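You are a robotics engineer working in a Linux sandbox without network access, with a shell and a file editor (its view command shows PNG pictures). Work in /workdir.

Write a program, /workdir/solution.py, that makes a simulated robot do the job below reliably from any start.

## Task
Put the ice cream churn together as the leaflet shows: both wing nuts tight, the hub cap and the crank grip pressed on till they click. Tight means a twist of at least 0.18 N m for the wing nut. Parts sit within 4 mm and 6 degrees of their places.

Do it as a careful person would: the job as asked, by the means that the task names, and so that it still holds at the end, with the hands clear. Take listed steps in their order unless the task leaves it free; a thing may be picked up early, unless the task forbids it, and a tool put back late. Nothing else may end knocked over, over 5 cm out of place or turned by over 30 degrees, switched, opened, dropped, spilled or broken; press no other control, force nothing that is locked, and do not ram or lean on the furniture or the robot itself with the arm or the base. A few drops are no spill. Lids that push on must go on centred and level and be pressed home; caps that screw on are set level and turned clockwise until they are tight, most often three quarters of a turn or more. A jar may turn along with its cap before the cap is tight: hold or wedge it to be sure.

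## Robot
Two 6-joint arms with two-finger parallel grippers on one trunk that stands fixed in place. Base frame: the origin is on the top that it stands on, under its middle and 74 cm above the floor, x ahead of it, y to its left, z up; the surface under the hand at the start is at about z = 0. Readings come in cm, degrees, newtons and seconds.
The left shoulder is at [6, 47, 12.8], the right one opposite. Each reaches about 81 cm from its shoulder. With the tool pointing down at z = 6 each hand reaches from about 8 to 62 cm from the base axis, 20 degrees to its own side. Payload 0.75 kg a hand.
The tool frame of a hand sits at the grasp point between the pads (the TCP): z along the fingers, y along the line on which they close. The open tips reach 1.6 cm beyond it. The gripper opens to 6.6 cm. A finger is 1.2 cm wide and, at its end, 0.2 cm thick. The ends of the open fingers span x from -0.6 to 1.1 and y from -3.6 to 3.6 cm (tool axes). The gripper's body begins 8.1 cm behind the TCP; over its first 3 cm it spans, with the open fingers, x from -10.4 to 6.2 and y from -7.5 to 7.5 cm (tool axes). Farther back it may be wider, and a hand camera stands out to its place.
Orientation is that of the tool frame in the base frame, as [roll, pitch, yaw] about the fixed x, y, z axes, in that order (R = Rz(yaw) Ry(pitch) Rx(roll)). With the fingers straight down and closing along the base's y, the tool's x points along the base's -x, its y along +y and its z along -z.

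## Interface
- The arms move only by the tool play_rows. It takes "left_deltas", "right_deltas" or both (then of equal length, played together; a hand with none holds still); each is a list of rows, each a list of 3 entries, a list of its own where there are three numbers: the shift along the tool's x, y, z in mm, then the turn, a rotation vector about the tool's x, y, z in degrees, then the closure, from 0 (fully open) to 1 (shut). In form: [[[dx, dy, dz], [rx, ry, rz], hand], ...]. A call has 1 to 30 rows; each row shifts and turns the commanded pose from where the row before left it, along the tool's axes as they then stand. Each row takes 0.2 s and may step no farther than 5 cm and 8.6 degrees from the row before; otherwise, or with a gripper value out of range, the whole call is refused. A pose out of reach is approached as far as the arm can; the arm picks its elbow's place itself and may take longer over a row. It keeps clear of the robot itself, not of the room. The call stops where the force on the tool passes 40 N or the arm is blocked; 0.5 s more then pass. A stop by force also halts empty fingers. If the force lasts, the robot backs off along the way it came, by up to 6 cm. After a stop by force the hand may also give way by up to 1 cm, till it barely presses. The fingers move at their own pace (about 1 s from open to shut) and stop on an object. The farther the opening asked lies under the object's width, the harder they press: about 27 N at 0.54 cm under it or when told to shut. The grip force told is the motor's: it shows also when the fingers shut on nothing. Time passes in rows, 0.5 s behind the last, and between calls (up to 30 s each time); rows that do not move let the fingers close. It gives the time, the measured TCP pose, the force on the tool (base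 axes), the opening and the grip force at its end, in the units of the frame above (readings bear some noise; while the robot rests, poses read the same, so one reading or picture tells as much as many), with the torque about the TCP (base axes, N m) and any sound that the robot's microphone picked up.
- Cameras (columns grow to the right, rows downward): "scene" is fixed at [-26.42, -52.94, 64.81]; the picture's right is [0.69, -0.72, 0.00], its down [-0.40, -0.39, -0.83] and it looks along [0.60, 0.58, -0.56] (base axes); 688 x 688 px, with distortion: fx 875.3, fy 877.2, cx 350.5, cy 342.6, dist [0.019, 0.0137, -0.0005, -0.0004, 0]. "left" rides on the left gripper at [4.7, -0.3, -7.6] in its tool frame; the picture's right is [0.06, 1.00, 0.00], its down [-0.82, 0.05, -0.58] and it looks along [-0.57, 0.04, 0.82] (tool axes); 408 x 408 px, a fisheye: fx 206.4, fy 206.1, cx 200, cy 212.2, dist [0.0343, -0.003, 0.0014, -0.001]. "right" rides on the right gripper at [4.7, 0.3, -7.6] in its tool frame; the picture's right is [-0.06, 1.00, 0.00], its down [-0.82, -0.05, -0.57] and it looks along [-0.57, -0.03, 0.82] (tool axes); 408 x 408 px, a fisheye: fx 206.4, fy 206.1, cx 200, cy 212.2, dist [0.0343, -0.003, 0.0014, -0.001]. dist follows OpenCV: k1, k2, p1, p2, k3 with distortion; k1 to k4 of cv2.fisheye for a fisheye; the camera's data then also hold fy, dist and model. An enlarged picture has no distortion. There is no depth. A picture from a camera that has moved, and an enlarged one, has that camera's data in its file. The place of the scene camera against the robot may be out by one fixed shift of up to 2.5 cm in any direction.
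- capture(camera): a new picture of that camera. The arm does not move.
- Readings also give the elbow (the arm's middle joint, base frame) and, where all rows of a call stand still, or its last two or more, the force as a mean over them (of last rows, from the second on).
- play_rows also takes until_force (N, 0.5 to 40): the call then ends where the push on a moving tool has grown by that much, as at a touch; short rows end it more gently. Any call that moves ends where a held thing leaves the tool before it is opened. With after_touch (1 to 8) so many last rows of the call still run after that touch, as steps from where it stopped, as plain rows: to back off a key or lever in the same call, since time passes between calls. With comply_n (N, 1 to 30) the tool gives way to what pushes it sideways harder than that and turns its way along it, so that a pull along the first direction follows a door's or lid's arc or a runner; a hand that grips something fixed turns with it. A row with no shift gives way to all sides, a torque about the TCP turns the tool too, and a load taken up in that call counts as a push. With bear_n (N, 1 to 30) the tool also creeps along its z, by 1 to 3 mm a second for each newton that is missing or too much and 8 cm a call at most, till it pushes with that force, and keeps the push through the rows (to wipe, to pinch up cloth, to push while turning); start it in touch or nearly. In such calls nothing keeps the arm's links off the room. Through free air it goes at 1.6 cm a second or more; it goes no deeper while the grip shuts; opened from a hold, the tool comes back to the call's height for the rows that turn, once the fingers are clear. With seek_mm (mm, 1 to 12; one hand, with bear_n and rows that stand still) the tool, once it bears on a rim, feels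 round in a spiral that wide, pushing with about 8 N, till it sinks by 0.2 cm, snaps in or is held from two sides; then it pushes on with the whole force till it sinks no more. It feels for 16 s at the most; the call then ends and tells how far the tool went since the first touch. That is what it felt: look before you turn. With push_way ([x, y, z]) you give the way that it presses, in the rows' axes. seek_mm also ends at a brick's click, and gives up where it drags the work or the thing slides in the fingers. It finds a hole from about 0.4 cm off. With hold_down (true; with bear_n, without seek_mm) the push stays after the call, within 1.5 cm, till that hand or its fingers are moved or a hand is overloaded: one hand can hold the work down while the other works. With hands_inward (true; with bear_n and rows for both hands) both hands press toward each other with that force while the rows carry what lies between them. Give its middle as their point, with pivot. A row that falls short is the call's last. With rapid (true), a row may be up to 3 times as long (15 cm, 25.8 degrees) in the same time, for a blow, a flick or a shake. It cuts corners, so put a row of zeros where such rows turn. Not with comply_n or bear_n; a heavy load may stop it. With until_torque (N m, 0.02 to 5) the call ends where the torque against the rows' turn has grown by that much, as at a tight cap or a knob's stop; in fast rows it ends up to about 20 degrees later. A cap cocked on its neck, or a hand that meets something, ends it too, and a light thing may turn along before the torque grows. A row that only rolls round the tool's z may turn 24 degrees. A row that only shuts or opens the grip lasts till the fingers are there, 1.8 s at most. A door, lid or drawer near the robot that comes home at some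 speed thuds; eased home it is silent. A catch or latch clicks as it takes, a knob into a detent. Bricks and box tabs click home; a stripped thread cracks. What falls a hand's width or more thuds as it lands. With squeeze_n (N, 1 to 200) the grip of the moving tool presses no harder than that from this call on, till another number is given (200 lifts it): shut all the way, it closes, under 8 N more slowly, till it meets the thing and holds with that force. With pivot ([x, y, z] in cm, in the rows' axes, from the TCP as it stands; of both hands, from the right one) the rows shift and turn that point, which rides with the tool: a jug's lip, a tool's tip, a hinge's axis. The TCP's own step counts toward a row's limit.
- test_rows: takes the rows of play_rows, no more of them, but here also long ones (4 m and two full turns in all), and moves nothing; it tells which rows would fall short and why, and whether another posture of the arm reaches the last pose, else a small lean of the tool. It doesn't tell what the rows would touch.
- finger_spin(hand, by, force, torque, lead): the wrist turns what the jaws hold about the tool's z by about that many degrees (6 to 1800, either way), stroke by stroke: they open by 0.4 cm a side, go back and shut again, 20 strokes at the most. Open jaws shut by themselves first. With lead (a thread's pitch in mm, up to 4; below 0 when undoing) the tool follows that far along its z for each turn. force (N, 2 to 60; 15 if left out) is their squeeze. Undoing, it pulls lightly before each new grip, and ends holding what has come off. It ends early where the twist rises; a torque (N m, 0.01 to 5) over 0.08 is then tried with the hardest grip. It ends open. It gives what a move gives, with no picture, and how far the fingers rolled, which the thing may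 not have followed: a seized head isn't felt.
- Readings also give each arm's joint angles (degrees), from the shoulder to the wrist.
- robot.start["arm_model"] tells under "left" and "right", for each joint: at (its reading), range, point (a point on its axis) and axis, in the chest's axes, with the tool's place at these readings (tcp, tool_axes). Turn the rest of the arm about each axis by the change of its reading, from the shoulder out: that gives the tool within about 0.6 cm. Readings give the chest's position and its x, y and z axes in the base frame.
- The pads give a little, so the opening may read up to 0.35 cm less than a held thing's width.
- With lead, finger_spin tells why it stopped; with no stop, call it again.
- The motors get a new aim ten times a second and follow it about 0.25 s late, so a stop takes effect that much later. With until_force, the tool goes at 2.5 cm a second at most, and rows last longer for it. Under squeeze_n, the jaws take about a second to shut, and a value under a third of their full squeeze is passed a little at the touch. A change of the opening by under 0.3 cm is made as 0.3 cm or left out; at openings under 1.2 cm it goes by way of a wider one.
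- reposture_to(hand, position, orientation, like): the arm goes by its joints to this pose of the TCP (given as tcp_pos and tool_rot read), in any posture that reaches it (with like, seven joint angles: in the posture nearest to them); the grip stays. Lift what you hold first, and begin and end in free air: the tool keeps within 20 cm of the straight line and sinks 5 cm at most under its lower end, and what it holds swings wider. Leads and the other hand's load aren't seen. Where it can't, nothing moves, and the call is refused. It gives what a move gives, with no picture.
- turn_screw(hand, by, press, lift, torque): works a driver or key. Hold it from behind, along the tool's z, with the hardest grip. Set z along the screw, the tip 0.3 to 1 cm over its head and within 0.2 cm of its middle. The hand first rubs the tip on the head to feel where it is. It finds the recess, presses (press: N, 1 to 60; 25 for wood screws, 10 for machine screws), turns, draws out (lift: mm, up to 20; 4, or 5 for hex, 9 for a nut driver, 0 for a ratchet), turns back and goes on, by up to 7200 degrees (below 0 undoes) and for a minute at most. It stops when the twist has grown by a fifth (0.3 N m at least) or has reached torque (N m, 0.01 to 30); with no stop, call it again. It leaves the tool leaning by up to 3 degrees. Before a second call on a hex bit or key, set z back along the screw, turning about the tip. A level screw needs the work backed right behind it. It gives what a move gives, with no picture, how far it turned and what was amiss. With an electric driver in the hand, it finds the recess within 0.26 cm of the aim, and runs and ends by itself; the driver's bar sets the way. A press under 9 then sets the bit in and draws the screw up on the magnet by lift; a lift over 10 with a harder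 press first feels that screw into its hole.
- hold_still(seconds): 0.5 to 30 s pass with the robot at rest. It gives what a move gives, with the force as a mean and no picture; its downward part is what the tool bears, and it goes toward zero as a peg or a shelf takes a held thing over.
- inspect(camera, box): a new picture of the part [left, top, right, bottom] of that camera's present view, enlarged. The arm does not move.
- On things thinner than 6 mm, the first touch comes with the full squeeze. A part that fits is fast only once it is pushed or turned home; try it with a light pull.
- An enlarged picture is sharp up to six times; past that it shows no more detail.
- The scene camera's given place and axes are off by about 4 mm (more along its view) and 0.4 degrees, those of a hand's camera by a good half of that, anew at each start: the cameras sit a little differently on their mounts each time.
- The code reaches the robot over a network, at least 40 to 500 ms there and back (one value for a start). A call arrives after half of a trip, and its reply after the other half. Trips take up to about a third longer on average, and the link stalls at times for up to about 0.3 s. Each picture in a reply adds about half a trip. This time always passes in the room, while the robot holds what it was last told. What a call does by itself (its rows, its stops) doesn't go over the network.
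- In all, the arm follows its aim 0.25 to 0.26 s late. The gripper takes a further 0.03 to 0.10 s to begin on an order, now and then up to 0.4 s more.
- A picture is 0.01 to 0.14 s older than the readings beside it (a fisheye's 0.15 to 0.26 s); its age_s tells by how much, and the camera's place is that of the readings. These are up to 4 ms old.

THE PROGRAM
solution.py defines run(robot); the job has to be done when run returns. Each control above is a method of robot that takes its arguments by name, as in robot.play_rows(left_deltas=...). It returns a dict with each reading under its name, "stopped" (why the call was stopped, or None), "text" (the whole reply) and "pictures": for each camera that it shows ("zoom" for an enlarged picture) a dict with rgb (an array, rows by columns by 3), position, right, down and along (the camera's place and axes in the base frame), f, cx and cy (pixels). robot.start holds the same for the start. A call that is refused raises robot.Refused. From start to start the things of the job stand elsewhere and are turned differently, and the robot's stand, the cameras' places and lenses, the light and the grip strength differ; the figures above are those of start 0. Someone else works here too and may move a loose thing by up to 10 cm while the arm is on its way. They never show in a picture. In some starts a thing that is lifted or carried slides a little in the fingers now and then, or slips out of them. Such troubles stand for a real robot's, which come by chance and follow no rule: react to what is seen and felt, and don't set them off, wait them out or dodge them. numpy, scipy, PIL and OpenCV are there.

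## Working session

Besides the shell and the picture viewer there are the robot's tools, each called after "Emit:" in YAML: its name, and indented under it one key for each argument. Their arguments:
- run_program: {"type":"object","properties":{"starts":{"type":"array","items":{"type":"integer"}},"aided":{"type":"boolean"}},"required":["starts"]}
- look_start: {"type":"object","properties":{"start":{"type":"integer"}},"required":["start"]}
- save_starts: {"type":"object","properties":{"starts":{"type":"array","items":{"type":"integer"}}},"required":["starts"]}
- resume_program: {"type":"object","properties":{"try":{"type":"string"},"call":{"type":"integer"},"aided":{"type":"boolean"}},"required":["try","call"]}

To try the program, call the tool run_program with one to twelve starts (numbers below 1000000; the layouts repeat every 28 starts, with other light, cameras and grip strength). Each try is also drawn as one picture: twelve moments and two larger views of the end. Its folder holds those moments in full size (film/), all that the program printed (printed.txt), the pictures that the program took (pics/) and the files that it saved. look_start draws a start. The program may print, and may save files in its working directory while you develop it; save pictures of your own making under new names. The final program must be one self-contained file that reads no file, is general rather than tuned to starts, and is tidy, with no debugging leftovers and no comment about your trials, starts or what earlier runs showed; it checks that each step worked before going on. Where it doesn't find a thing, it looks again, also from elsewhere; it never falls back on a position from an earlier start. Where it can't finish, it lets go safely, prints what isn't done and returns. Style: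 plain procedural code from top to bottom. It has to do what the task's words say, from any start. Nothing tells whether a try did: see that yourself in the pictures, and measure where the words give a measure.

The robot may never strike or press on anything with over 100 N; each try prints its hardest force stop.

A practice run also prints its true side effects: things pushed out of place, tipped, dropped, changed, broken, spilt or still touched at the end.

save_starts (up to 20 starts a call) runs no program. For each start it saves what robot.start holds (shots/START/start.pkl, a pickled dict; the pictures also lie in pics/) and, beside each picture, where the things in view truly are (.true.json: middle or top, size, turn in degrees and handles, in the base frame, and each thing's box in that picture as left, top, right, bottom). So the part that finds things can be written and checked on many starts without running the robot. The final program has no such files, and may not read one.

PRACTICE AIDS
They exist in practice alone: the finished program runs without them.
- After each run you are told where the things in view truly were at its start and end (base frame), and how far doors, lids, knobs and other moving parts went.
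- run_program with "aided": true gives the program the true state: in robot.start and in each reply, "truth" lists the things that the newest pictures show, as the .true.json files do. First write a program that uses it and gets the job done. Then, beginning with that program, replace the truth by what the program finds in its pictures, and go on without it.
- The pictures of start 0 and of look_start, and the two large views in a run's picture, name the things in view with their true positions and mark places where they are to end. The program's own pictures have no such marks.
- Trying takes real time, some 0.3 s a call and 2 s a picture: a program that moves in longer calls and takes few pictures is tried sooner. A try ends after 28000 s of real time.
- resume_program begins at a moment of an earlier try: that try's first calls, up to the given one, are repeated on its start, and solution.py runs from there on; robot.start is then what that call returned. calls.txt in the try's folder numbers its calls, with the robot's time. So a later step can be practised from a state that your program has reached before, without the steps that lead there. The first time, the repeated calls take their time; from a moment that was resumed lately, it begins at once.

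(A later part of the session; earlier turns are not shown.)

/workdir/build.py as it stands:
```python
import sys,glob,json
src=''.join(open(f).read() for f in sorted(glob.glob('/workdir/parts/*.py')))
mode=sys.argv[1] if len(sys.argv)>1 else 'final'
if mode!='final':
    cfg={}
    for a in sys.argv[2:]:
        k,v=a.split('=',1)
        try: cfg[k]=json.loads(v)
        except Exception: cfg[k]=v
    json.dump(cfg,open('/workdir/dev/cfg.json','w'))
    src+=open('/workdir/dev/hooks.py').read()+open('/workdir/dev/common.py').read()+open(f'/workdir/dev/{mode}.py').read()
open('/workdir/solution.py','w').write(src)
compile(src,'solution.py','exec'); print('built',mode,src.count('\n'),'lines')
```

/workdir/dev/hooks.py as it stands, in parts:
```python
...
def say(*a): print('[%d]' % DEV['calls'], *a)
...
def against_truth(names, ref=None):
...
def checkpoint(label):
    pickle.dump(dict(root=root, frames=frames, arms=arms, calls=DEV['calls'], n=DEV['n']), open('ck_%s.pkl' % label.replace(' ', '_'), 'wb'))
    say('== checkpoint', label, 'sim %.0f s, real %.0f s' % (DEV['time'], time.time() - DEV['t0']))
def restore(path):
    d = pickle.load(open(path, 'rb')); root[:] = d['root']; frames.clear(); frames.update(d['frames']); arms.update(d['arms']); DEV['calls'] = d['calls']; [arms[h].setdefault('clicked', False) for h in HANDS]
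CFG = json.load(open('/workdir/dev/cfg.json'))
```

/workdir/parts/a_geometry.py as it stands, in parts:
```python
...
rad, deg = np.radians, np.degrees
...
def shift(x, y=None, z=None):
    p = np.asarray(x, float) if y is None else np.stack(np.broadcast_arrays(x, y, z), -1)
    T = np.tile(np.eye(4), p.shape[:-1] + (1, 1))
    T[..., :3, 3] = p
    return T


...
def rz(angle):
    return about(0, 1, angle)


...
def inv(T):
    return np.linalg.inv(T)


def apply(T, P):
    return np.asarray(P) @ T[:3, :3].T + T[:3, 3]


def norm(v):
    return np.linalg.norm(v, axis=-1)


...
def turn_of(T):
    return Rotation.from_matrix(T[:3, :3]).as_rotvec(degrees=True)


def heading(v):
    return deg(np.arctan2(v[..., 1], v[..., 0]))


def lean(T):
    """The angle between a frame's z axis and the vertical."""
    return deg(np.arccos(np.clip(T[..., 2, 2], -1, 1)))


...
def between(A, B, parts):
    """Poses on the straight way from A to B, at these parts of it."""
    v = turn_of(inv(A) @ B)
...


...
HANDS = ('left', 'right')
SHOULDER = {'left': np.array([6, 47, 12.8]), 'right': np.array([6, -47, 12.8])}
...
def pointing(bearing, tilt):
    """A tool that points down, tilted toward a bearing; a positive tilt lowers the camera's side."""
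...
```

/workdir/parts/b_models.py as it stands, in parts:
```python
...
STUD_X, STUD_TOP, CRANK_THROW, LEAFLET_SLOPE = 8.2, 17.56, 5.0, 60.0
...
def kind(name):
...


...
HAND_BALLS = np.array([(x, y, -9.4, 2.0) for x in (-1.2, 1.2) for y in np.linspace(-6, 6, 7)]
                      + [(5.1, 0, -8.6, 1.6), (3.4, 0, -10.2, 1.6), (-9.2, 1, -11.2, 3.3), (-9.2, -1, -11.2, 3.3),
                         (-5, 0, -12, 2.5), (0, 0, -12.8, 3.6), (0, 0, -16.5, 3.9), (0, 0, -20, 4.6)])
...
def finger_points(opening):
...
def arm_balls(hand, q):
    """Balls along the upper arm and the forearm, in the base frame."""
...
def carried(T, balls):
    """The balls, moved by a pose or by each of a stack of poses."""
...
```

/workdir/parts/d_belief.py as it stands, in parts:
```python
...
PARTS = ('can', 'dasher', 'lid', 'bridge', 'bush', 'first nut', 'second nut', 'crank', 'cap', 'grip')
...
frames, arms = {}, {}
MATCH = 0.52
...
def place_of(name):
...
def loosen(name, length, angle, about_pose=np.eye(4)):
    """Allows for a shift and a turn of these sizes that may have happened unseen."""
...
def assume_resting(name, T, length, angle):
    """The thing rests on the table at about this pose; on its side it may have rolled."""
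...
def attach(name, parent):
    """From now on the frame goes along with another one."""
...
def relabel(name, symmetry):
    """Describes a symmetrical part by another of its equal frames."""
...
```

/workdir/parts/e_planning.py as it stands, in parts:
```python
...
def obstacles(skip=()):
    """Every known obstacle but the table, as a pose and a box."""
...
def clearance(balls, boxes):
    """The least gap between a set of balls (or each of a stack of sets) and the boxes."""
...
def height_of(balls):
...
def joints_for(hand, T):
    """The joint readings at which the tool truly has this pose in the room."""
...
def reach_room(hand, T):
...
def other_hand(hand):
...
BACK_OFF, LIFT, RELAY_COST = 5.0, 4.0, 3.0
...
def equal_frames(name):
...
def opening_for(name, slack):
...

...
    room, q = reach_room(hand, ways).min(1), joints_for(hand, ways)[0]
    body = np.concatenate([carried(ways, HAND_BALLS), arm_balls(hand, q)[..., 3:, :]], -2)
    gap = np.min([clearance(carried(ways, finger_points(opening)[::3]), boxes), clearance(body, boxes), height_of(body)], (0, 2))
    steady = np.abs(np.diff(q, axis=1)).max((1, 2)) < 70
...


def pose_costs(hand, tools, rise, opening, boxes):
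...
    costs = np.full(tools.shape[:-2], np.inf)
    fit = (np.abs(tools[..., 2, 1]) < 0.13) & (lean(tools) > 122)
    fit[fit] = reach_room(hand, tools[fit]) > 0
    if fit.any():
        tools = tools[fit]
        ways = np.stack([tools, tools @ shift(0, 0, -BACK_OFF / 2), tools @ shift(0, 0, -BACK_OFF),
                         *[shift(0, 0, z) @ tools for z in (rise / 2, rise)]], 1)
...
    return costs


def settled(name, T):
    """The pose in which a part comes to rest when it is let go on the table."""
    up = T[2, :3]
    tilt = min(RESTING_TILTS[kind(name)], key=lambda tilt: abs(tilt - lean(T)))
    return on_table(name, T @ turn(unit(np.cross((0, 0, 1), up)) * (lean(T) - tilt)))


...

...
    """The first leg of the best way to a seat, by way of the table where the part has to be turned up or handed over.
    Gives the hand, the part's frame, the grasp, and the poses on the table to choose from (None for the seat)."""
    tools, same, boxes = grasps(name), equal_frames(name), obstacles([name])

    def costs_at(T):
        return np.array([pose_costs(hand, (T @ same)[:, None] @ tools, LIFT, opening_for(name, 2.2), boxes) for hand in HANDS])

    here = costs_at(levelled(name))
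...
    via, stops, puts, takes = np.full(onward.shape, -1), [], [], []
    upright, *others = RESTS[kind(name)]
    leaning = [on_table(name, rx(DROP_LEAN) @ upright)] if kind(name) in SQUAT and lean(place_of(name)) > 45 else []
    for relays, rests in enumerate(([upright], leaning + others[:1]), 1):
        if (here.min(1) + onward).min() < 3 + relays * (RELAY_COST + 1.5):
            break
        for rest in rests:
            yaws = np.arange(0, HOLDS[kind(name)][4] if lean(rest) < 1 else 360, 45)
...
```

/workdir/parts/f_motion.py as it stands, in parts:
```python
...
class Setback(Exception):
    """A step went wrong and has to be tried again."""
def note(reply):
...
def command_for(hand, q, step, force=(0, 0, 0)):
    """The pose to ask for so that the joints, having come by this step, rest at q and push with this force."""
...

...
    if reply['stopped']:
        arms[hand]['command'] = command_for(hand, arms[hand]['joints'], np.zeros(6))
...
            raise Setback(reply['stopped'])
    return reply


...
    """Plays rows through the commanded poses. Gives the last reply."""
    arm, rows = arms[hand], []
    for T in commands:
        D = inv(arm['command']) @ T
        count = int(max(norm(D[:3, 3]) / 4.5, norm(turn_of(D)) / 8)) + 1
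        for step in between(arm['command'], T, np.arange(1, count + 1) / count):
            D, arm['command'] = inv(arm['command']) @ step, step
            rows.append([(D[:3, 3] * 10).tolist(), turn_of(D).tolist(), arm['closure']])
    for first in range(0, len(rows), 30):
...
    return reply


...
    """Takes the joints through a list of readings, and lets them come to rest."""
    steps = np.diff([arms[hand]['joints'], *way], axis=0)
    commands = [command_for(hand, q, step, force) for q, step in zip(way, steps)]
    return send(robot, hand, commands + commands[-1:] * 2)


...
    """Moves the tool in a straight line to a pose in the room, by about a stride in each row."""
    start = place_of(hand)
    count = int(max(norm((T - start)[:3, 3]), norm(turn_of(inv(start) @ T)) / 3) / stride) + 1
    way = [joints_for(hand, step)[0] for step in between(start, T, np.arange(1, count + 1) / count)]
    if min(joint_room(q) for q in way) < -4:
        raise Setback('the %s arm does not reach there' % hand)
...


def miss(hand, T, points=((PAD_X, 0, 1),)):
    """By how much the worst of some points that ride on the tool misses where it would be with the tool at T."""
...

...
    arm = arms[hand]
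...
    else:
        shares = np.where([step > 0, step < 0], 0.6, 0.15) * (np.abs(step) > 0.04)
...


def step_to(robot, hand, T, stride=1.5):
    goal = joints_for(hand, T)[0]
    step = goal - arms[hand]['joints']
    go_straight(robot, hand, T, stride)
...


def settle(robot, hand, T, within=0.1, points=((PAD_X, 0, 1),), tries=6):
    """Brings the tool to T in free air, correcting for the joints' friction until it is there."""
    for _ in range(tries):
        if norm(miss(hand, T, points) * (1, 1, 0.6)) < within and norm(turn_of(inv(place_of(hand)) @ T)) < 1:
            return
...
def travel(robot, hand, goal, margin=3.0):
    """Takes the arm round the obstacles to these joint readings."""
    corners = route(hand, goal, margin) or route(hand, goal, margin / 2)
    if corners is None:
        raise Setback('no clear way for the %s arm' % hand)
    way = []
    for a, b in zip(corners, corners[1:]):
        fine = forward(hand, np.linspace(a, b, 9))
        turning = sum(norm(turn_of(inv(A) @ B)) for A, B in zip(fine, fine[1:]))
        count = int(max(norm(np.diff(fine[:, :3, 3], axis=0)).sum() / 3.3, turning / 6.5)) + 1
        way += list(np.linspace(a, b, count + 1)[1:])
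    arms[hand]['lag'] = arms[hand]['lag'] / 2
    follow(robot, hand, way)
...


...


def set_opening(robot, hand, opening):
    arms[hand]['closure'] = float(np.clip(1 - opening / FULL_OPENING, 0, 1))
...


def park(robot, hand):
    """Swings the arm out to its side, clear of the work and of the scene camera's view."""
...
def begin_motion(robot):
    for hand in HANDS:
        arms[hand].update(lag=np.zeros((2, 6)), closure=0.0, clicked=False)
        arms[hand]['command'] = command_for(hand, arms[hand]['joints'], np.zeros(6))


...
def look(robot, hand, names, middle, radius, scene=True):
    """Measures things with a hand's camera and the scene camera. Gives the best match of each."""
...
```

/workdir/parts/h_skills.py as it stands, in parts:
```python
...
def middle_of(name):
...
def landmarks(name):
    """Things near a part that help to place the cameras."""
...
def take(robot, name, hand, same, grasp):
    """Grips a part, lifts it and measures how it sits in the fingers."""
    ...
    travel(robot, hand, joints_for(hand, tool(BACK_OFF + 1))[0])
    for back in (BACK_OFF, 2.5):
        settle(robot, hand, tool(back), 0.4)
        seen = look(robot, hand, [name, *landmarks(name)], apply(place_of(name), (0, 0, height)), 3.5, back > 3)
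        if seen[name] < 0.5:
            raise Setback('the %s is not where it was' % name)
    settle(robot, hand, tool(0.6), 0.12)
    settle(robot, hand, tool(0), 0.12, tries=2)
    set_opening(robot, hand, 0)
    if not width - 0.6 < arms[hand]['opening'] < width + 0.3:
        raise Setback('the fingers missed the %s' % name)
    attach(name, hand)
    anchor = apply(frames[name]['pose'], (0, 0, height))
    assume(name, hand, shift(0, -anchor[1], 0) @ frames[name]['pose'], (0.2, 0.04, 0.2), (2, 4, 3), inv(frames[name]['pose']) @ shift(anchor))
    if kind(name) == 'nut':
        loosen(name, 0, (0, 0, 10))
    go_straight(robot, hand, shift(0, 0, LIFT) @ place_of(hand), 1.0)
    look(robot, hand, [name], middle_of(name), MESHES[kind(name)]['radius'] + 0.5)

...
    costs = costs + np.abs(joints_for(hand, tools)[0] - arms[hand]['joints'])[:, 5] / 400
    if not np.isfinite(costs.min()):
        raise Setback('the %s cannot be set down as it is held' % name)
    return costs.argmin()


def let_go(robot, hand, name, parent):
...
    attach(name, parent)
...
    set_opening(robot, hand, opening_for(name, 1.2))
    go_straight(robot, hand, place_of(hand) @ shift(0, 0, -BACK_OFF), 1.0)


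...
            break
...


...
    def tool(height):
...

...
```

```bash
cd /workdir; python - <<'E'
s=open('parts/f_motion.py').read()
s=s.replace('''def step_to(robot, hand, T, stride=1.5):
    """A straight move through free air, which also teaches how far each joint lags its command."""
    goal = joints_for(hand, T)[0]
    step = goal - arms[hand]['joints']
    reply = go_straight(robot, hand, T, stride)
    if reply['stopped']:
        raise Setback(reply['stopped'])
    shares = np.where([step > 0, step < 0], 0.6, 0.15) * (np.abs(step) > 0.04)
    arms[hand]['lag'] = np.clip(arms[hand]['lag'] + shares * (goal - arms[hand]['joints']), -0.8, 0.8)
    return reply
''','''def learn_lag(hand, goal, step):
    """Learns from where a move through free air ended how far each joint lags its command."""
    arm = arms[hand]
    if np.abs(goal - arm['joints']).max() > 1.2:
        arm['command'] = command_for(hand, arm['joints'], step)
    else:
        shares = np.where([step > 0, step < 0], 0.6, 0.15) * (np.abs(step) > 0.04)
        arm['lag'] = np.clip(arm['lag'] + shares * (goal - arm['joints']), -0.8, 0.8)


def step_to(robot, hand, T, stride=1.5):
    goal = joints_for(hand, T)[0]
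    step = goal - arms[hand]['joints']
    go_straight(robot, hand, T, stride)
    learn_lag(hand, goal, step)
''')
s=s.replace('''    reply = follow(robot, hand, way)
    if reply['stopped']:
        raise Setback(reply['stopped'])
''','''    follow(robot, hand, way)
    learn_lag(hand, goal, way[-1] - way[-2])
''')
s=s.replace('''    for first in range(0, len(rows), 30):
        reply = note(robot.play_rows(**{hand + '_deltas': rows[first:first + 30]}, **options))
        if reply['stopped']:
            arm['command'] = command_for(hand, arm['joints'], np.zeros(6))
            break
    return reply
''','''    for first in range(0, len(rows), 30):
        reply = play(robot, hand, rows[first:first + 30])
    return reply
''').replace('''def send(robot, hand, commands, pace=1.0, **options):
    """Plays rows through the commanded poses. Gives the last reply."""''','''def play(robot, hand, rows, **options):
    """Plays rows. A stop that was not asked for is a setback."""
    reply = note(robot.play_rows(**{hand + '_deltas': rows}, **options))
    arms[hand]['clicked'] |= 'click' in reply['text']
    if reply['stopped']:
        arms[hand]['command'] = command_for(hand, arms[hand]['joints'], np.zeros(6))
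        if 'until_torque' not in options:
            raise Setback(reply['stopped'])
    return reply


def send(robot, hand, commands):
    """Plays rows through the commanded poses. Gives the last reply."""''').replace(" / 8) / pace) + 1"," / 8)) + 1")
s=s.replace("def follow(robot, hand, way, force=(0, 0, 0), **options):","def follow(robot, hand, way, force=(0, 0, 0)):").replace("commands + commands[-1:] * 2, **options)","commands + commands[-1:] * 2)")
s=s.replace("def go_straight(robot, hand, T, stride=1.5, **options):","def go_straight(robot, hand, T, stride=1.5, force=(0, 0, 0)):").replace("return follow(robot, hand, way, **options)","return follow(robot, hand, way, force)")
s=s.replace("lag=np.zeros((2, 6)), closure=0.0)","lag=np.zeros((2, 6)), closure=0.0, clicked=False)")
s=s.replace('''def set_opening(robot, hand, opening):''','''def roll_by(robot, hand, angle, pace, pivot_x, **options):
    """Rolls the tool about a line along its z axis."""
    count = int(abs(angle) / pace) + 1
    arms[hand]['command'] = arms[hand]['command'] @ shift(pivot_x, 0, 0) @ rz(angle) @ shift(-pivot_x, 0, 0)
    rows = [[[0, 0, 0], [0, 0, float(angle / count)], arms[hand]['closure']]] * count
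    return play(robot, hand, rows, pivot=[pivot_x, 0, 0], **options)


def set_opening(robot, hand, opening):''')
s=s.replace("return send(robot, hand, [arms[hand]['command']] * 3)","return send(robot, hand, [arms[hand]['command']])")
open('parts/f_motion.py','w').write(s)

s=open('parts/h_skills.py').read()
s=s[:s.index('def choose_seat')]
s=s.replace("    reply = set_opening(robot, hand, 0)\n","    set_opening(robot, hand, 0)\n")
s+='''def choose_pose(hand, name, poses, rise):
    """Which of these poses suits the part best as it is now held?"""
    tools = poses @ inv(frames[name]['pose'])
    costs = pose_costs(hand, tools, rise, opening_for(name, 1.0), obstacles([name]))
    costs = costs + np.abs(joints_for(hand, tools)[0] - arms[hand]['joints'])[:, 5] / 400
    if not np.isfinite(costs.min()):
        raise Setback('the %s cannot be set down as it is held' % name)
    return costs.argmin()


def let_go(robot, hand, name, parent):
    go_straight(robot, hand, place_of(hand))
    attach(name, parent)
    loosen(name, 0.15, 2)
    set_opening(robot, hand, opening_for(name, 1.2))
    go_straight(robot, hand, place_of(hand) @ shift(0, 0, -BACK_OFF), 1.0)


def sink(robot, hand, tool, height):
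    """Lowers the hand along tool(height) in short steps until something stops it. Gives the height reached."""
    while height > -0.5:
        height = max(height - 0.6, -0.05) if height > 0.1 else height - 0.25
        r = go_straight(robot, hand, tool(height), 0.3)
        lag = miss(hand, tool(height))[2]
        say('   sink %.2f' % height, miss(hand, tool(height)), r[hand + '_mean force'])
        if lag > (0.3 if height > 0 else 0.15):
            break
    return height + lag


def set_down(robot, hand, name, poses):
    """Sets a held part on the table in one of these poses."""
    def tool(height):
        return shift(0, 0, height) @ goal @ inv(frames[name]['pose'])

    goal = poses[choose_pose(hand, name, poses, LIFT)]
    travel(robot, hand, joints_for(hand, tool(LIFT))[0])
    settle(robot, hand, tool(1.5), 0.3)
    look(robot, hand, [name, *landmarks(name)], middle_of(name), 3.5)
    settle(robot, hand, tool(0.6), 0.2)
    sink(robot, hand, tool, 0.6)
    let_go(robot, hand, name, None)
    assume_resting(name, settled(name, place_of(name)), 0.4, 10)
    look(robot, hand, [name, *landmarks(name)], middle_of(name), 3.5)


# ---------------------------------------------------------------- putting parts on the tub

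# For each kind: what it is first centred on and what at last, the height of its seat in the tub's frame,
# the height above that at which it enters, how true it must be there, and the height from which it has to be pressed.
SEATS = {'can': ('tub', 'tub', 1.8, 8.0, 0.3, 0), 'dasher': ('can', 'can', 2.18, 11.2, 0.1, 0),
         'lid': ('dasher', 'can', 12.74, 7.4, 0.08, 0), 'bridge': ('tub', 'tub', 15.62, 4.5, 0.15, 0),
         'bush': ('dasher', 'bridge', 16.0, 4.15, 0.08, 0), 'nut': ('tub', 'tub', 17.35, 0.2, 0.05, 0),
         'crank': ('dasher', 'dasher', 18.0, 2.15, 0.05, 0), 'cap': ('dasher', 'dasher', 19.35, 0.8, 0.05, 0.45),
         'grip': ('crank', 'crank', 18.7, 2.05, 0.05, 1.5)}
# Small changes of aim (x, y, turn) for a part that has caught on an edge.
NUDGES = ((0, 0, 0), (0, 0, 0), (0.07, 0, 4), (-0.04, 0.06, -4), (-0.04, -0.06, 8), (0.06, 0.1, -8), (-0.12, 0, 0), (0.06, -0.1, 0))


def fitted():
    return [name for name in PARTS if name in frames and frames[name]['parent'] == 'tub']


def seats_for(name, centre):
    """The poses in the tub's frame that a part may take, centred on another part."""
    sort, height = kind(name), SEATS[kind(name)][2]
    if sort == 'nut':
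        taken = [frames[other]['pose'][0, 3] for other in fitted() if kind(other) == 'nut' and other != name]
        return np.vstack([shift(x, 0, height) @ equal_frames('bush') for x in (STUD_X, -STUD_X) if all(x * t < 0 for t in taken)])
    point = {'can': (0, 0, 11.5), 'dasher': (0, 0, 17.5), 'crank': (CRANK_THROW, 0, 2.5)}.get(centre, (0, 0, 0))
    x, y, _ = apply(inv(place_of('tub')) @ place_of(centre), point)
    return shift(x, y, height) @ (rz(np.array([0, 180])) if sort == 'crank' else equal_frames(name))


def look_at_churn(robot, hand, name, height=0.0):
    """Measures the tub and the parts that show on it, allowing for a push that they may have had."""
    loosen('tub', (0.15, 0.15, 0), (0, 0, 1))
    for other in fitted():
        loosen(other, (0.03, 0.03, 0.01), (0.1, 0.1, 2 if other in ('dasher', 'crank') else 0.1))
    shown = [other for other in fitted() if other not in ('can', 'lid') or 'bridge' not in fitted()]
    return look(robot, hand, list({'tub', name, *shown}), apply(place_of(name), (0, 0, height)), 3.5)


def line_up(robot, hand, tool, height, within, points):
    """Comes down to just above a height in small steps, anew until the points on the tool arrive true."""
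    for _ in range(4):
        for above in (0.9, 0.6, 0.35, 0.2):
            step_to(robot, hand, tool(height + above), 0.5)
        say('   lined', miss(hand, tool(height + 0.2), points))
        if norm(miss(hand, tool(height + 0.2), points)[:2]) < within:
            return
        step_to(robot, hand, tool(height + 1.3), 0.5)


def press(robot, hand):
    """Pushes straight down, harder and harder, until it clicks."""
    T, arms[hand]['clicked'] = place_of(hand), False
    for force in (8, 13, 18, 23, 27, 31):
        r = go_straight(robot, hand, shift(0, 0, min(miss(hand, T)[2], 0) - 0.1) @ T, force=(0, 0, -force))
        say('   press', force, miss(hand, T), r[hand + '_mean force'])
        if arms[hand]['clicked']:
            break
    return arms[hand]['clicked']


def put_on(robot, hand, name):
    """Carries a held part to the tub, lowers it to its seat and lets go."""
    def tool(height):
        entry, seat = seats_for(name, guide)[k], seats_for(name, base)[k]
        T = shift(x, y, height) @ between(seat, entry, [np.clip((height - 0.9) / 0.6, 0, 1)])[0] @ rz(angle * (name == 'crank'))
        return place_of('tub') @ T @ inv(frames[name]['pose'])

    guide, base, _, height, within, snap = SEATS[kind(name)]
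    k = choose_pose(hand, name, place_of('tub') @ seats_for(name, base), height + 2)
    x, y, angle = NUDGES[0]
    travel(robot, hand, joints_for(hand, tool(height + 2))[0])
    for x, y, angle in NUDGES:
        for _ in range(2):
            settle(robot, hand, tool(height + 1.2), 0.2, tries=3)
            look_at_churn(robot, hand, name)
            if norm(miss(hand, tool(height + 1.2))) < 0.3:
                break
        holes = [(STUD_X, 0, 0), (-STUD_X, 0, 0)] if name == 'bridge' else [(0, 0, 0)]
        line_up(robot, hand, tool, height, within, apply(frames[name]['pose'], holes))
        height, within = sink(robot, hand, tool, height + 0.2), 0.05
        say('  stopped at', height); against_truth([name], 'tub')
        if height < max(snap, 0.13 if kind(name) == 'nut' else 0.3):
            break
    else:
        raise Setback('the %s does not go in' % name)
    if snap:
        press(robot, hand)
    let_go(robot, hand, name, 'tub')
    look_at_churn(robot, hand, name, 1.0)


# ---------------------------------------------------------------- turning the wing nuts

# The half-open fingers straddle the nut's hub and drive its wings like a fork.
FORK_X, FORK_OPENING, FORK_PLAY, STROKE, NUT_SEAT, PITCH, TIGHT = 0.4, 2.0, 40, 220, 16.75, 0.1, 0.32


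def fork(name, stance, roll, up=0.0):
    """The tool's pose on a nut; a stance is the bearing and the tilt of the tool."""
    return shift(apply(place_of(name), (0, 0, 0.9))) @ pointing(*stance) @ rz(roll) @ shift(-FORK_X, 0, -1.6 - up)


def choose_stance(name):
    """The hand, the stance and the first roll that leave the most room for whole strokes."""
    options = [(hand, (heading(middle_of(name) - SHOULDER[hand]) + off, tilt), first) for hand in HANDS
               for tilt in (0, 6, 12, 18) for off in (range(-90, 91, 45) if tilt else [0]) for first in (-150, -110, -70)]
    boxes, costs = obstacles([name]), []
    for hand, stance, first in options:
        tools = fork(name, stance, first + np.linspace(-10, STROKE + 10, 9))
        costs.append(awkwardness(hand, np.stack([tools, tools @ shift(0, 0, -3)], 1), 4.6, boxes).max() + (stance[1] / 12) ** 2)
    if not np.isfinite(min(costs)):
        raise Setback('no hand can turn the %s' % name)
    return options[np.argmin(costs)]


def screw_down(robot, name):
    """Turns a nut that sits on its stud until it is tight."""
    def roll_now():
        return heading((inv(fork(name, stance, 0)) @ place_of(hand))[:3, 0])

    def across():
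        return first - 15 + (heading((inv(fork(name, stance, 0)) @ place_of(name))[:3, 0]) - first + 15) % 180

    def twist_in(reply):
        return -np.dot(reply[hand + '_torque'], place_of(hand)[:3, 2])

    hand, stance, first = choose_stance(name)
    say('stance', hand, stance, first)
    park(robot, other_hand(hand))
    set_opening(robot, hand, 4.8)
    travel(robot, hand, joints_for(hand, fork(name, stance, across(), 3))[0])
    settle(robot, hand, fork(name, stance, across(), 1), 0.2, tries=3)
    for stroke in range(24):
        if stroke % 3 == 1 or stroke == 0 or gap < 0.2:
            if look_at_churn(robot, hand, name, 1.0)[name] < MATCH:
                raise Setback('the %s is not on its stud' % name)
            say('  nut z', frames[name]['pose'][2, 3]); against_truth([name], 'tub')
        gap, begin = frames[name]['pose'][2, 3] - NUT_SEAT, across()
        settle(robot, hand, fork(name, stance, begin), 0.12, tries=3)
        set_opening(robot, hand, FORK_OPENING)
        reply = roll_by(robot, hand, first + STROKE - begin, 22 if stroke and gap > 0.2 else 8, FORK_X, until_torque=0.12)
        say('  stroke', stroke, begin, roll_now(), twist_in(reply))
        while 0.11 < twist_in(reply) < TIGHT and roll_now() < first + STROKE + 15:
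            reply = roll_by(robot, hand, np.clip((TIGHT - twist_in(reply)) / 0.02, 2.5, 6), 3, FORK_X)
            say('    more', roll_now(), twist_in(reply))
        turned = max(roll_now() - begin - FORK_PLAY, 0)
        relabel(name, shift(0, 0, -turned * PITCH / 360) @ rz(-turned))
        loosen(name, (0.01, 0.01, 0.02), (0.2, 0.2, 8))
        set_opening(robot, hand, 4.8)
        step_to(robot, hand, fork(name, stance, roll_now() - 5, 1))
        if twist_in(reply) >= TIGHT:
            return step_to(robot, hand, place_of(hand) @ shift(0, 0, -3))
        roll_by(robot, hand, across() - roll_now(), 22, FORK_X)
    raise Setback('the %s does not get tight' % name)
'''
open('parts/h_skills.py','w').write(s)

s=open('parts/e_planning.py').read()
a=s.index('def pose_costs('); b=s.index('def settled(')
s=s[:a]+'''def awkwardness(hand, ways, opening, boxes):
    """The cost of each of a stack of short ways of the tool. It is infinite where the arm can't go them."""
    room, q = reach_room(hand, ways).min(1), joints_for(hand, ways)[0]
    body = np.concatenate([carried(ways, HAND_BALLS), arm_balls(hand, q)[..., 3:, :]], -2)
    gap = np.min([clearance(carried(ways, finger_points(opening)[::3]), boxes), clearance(body, boxes), height_of(body)], (0, 2))
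    steady = np.abs(np.diff(q, axis=1)).max((1, 2)) < 70
    cost = 3 * np.exp(-np.abs(room) / 7) + 4 * np.exp(-np.abs(gap) / 0.8) + np.abs(q[:, 0, 5]) / 300 + np.abs(q[:, 0, 3]) / 150
    return np.where((room > 0) & (gap > 0.2) & steady, cost, np.inf)


def pose_costs(hand, tools, rise, opening, boxes):
    """The cost of each tool pose for gripping, with the ways back along the fingers and straight up."""
    costs = np.full(tools.shape[:-2], np.inf)
    fit = (np.abs(tools[..., 2, 1]) < 0.13) & (lean(tools) > 122)
    fit[fit] = reach_room(hand, tools[fit]) > 0
    if fit.any():
        tools = tools[fit]
        ways = np.stack([tools, tools @ shift(0, 0, -BACK_OFF / 2), tools @ shift(0, 0, -BACK_OFF),
                         *[shift(0, 0, z) @ tools for z in (rise / 2, rise)]], 1)
        costs[fit] = awkwardness(hand, ways, opening, boxes) + ((deg(np.arcsin(-tools[:, 2, 0])) - 15) / 50) ** 2
    return costs


'''+s[b:]
s=s.replace("def plan_move(name, seat_costs):","def plan_move(name, seats, rise):").replace("onward = np.array([seat_costs(hand, tools) for hand in HANDS])","onward = np.array([pose_costs(hand, seats[:, None] @ tools, rise, opening_for(name, 1.0), boxes).min(0) for hand in HANDS])")
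open('parts/e_planning.py','w').write(s)
s=open('dev/hooks.py').read()
s=s.replace("DEV['calls'] = d['calls']","DEV['calls'] = d['calls']; [arms[h].setdefault('clicked', False) for h in HANDS]")
open('dev/hooks.py','w').write(s)
E
cat > dev/x7.py <<'E'
def xfit(robot,name):
    while name not in fitted():
        t=time.time()
        hand,same,g,stop,c=plan_move(name,place_of('tub')@seats_for(name,SEATS[kind(name)][1]),SEATS[kind(name)][3]+2)
        say('plan',name,hand,deg(np.arctan2(-g[2,0],-g[2,2])),c,None if stop is None else stop[0][:3,3],time.time()-t)
        take(robot,name,hand,same,g); against_truth([name])
        say('in hand vs plan',(frames[name]['pose']@g)[:3,3],turn_of(frames[name]['pose']@g),'open',arms[hand]['opening'])
        checkpoint(name+' taken')
        if stop is None: put_on(robot,hand,name)
        else: set_down(robot,hand,name,stop)
    say('rel',frames[name]['pose'][:3,3],lean(frames[name]['pose'])); against_truth([name],'tub')
    checkpoint(name+' on')
    if kind(name)=='nut': screw_down(robot,name); checkpoint(name+' tight')
def main(robot):
    if CFG.get('fix'):
        hand='right'; set_opening(robot,hand,4.8); step_to(robot,hand,place_of(hand)@shift(0,0,-4)); loosen('first nut',0.03,(0,0,10)); look_at_churn(robot,hand,'first nut')
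    for name in PARTS:
        if name not in fitted(): xfit(robot,name)
E
python build.py x7 resume=/workdir/runs/024_start0/ck_end.pkl fix=1
```

```text
built x7 1525 lines
```

Emit:
resume_program:
  try: "024_start0"
  call: 591
  aided: true

```text
start 0: the program ran to its end; ended at 1262 s after 401 calls; force stops 1, the hardest at 43 N; side effects: ch crank is still touched; ch cap is still touched; picture: runs/025_start0/film.png
truly, at the start (base frame, cm): churn tub middle [18.2, 3.6, 8.8], turned -101.0 degrees; freezer can middle [18.9, 22.7, 5.8], turned 106.0 degrees; dasher middle [21.3, 32.6, 9.0], turned 75.0 degrees; can lid middle [32.7, 47.0, 1.2], turned 127.0 degrees; churn bridge middle [30.9, -17.5, 0.6], turned -90.0 degrees; brass bush middle [42.4, -5.4, 1.1], turned 62.0 degrees; churn crank middle [34.3, 7.0, 1.4], turned -81.0 degrees; wing nut middle [10.4, -13.3, 0.8], turned 101.0 degrees; wing nut middle [29.9, -31.1, 0.8], turned -150.0 degrees; hub cap middle [46.0, -20.8, 0.9], turned 79.0 degrees; crank grip middle [30.8, -3.4, 1.2], turned 109.0 degrees; dasher block middle [36.8, 29.5, 1.2], turned -90.0 degrees; ice cream churn leaflet middle [56.8, 7.0, 13.3], turned -93.0 degrees; pump collar middle [32.8, -49.0, 1.7], turned -90.0 degrees
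truly, at the end (base frame, cm): churn tub middle [18.4, 3.5, 8.8], turned -98.0 degrees; freezer can middle [18.5, 3.4, 7.6], turned 96.0 degrees; dasher middle [18.4, 3.4, 11.2], turned 82.0 degrees; can lid middle [18.5, 3.4, 13.9], turned 53.0 degrees; churn bridge middle [18.4, 3.4, 16.2], turned -98.0 degrees; brass bush middle [18.4, 3.4, 16.8], turned 97.0 degrees; churn crank middle [18.1, 1.0, 19.2], turned -98.0 degrees; wing nut middle [17.3, -4.7, 17.8], turned -28.0 degrees; wing nut middle [19.6, 11.6, 17.8], turned 162.0 degrees; hub cap middle [18.4, 3.3, 20.2], turned 127.0 degrees; crank grip middle [30.8, -3.4, 1.2], turned 109.0 degrees; dasher block middle [36.8, 29.5, 1.2], turned -90.0 degrees; ice cream churn leaflet middle [56.8, 7.0, 13.3], turned -93.0 degrees
```

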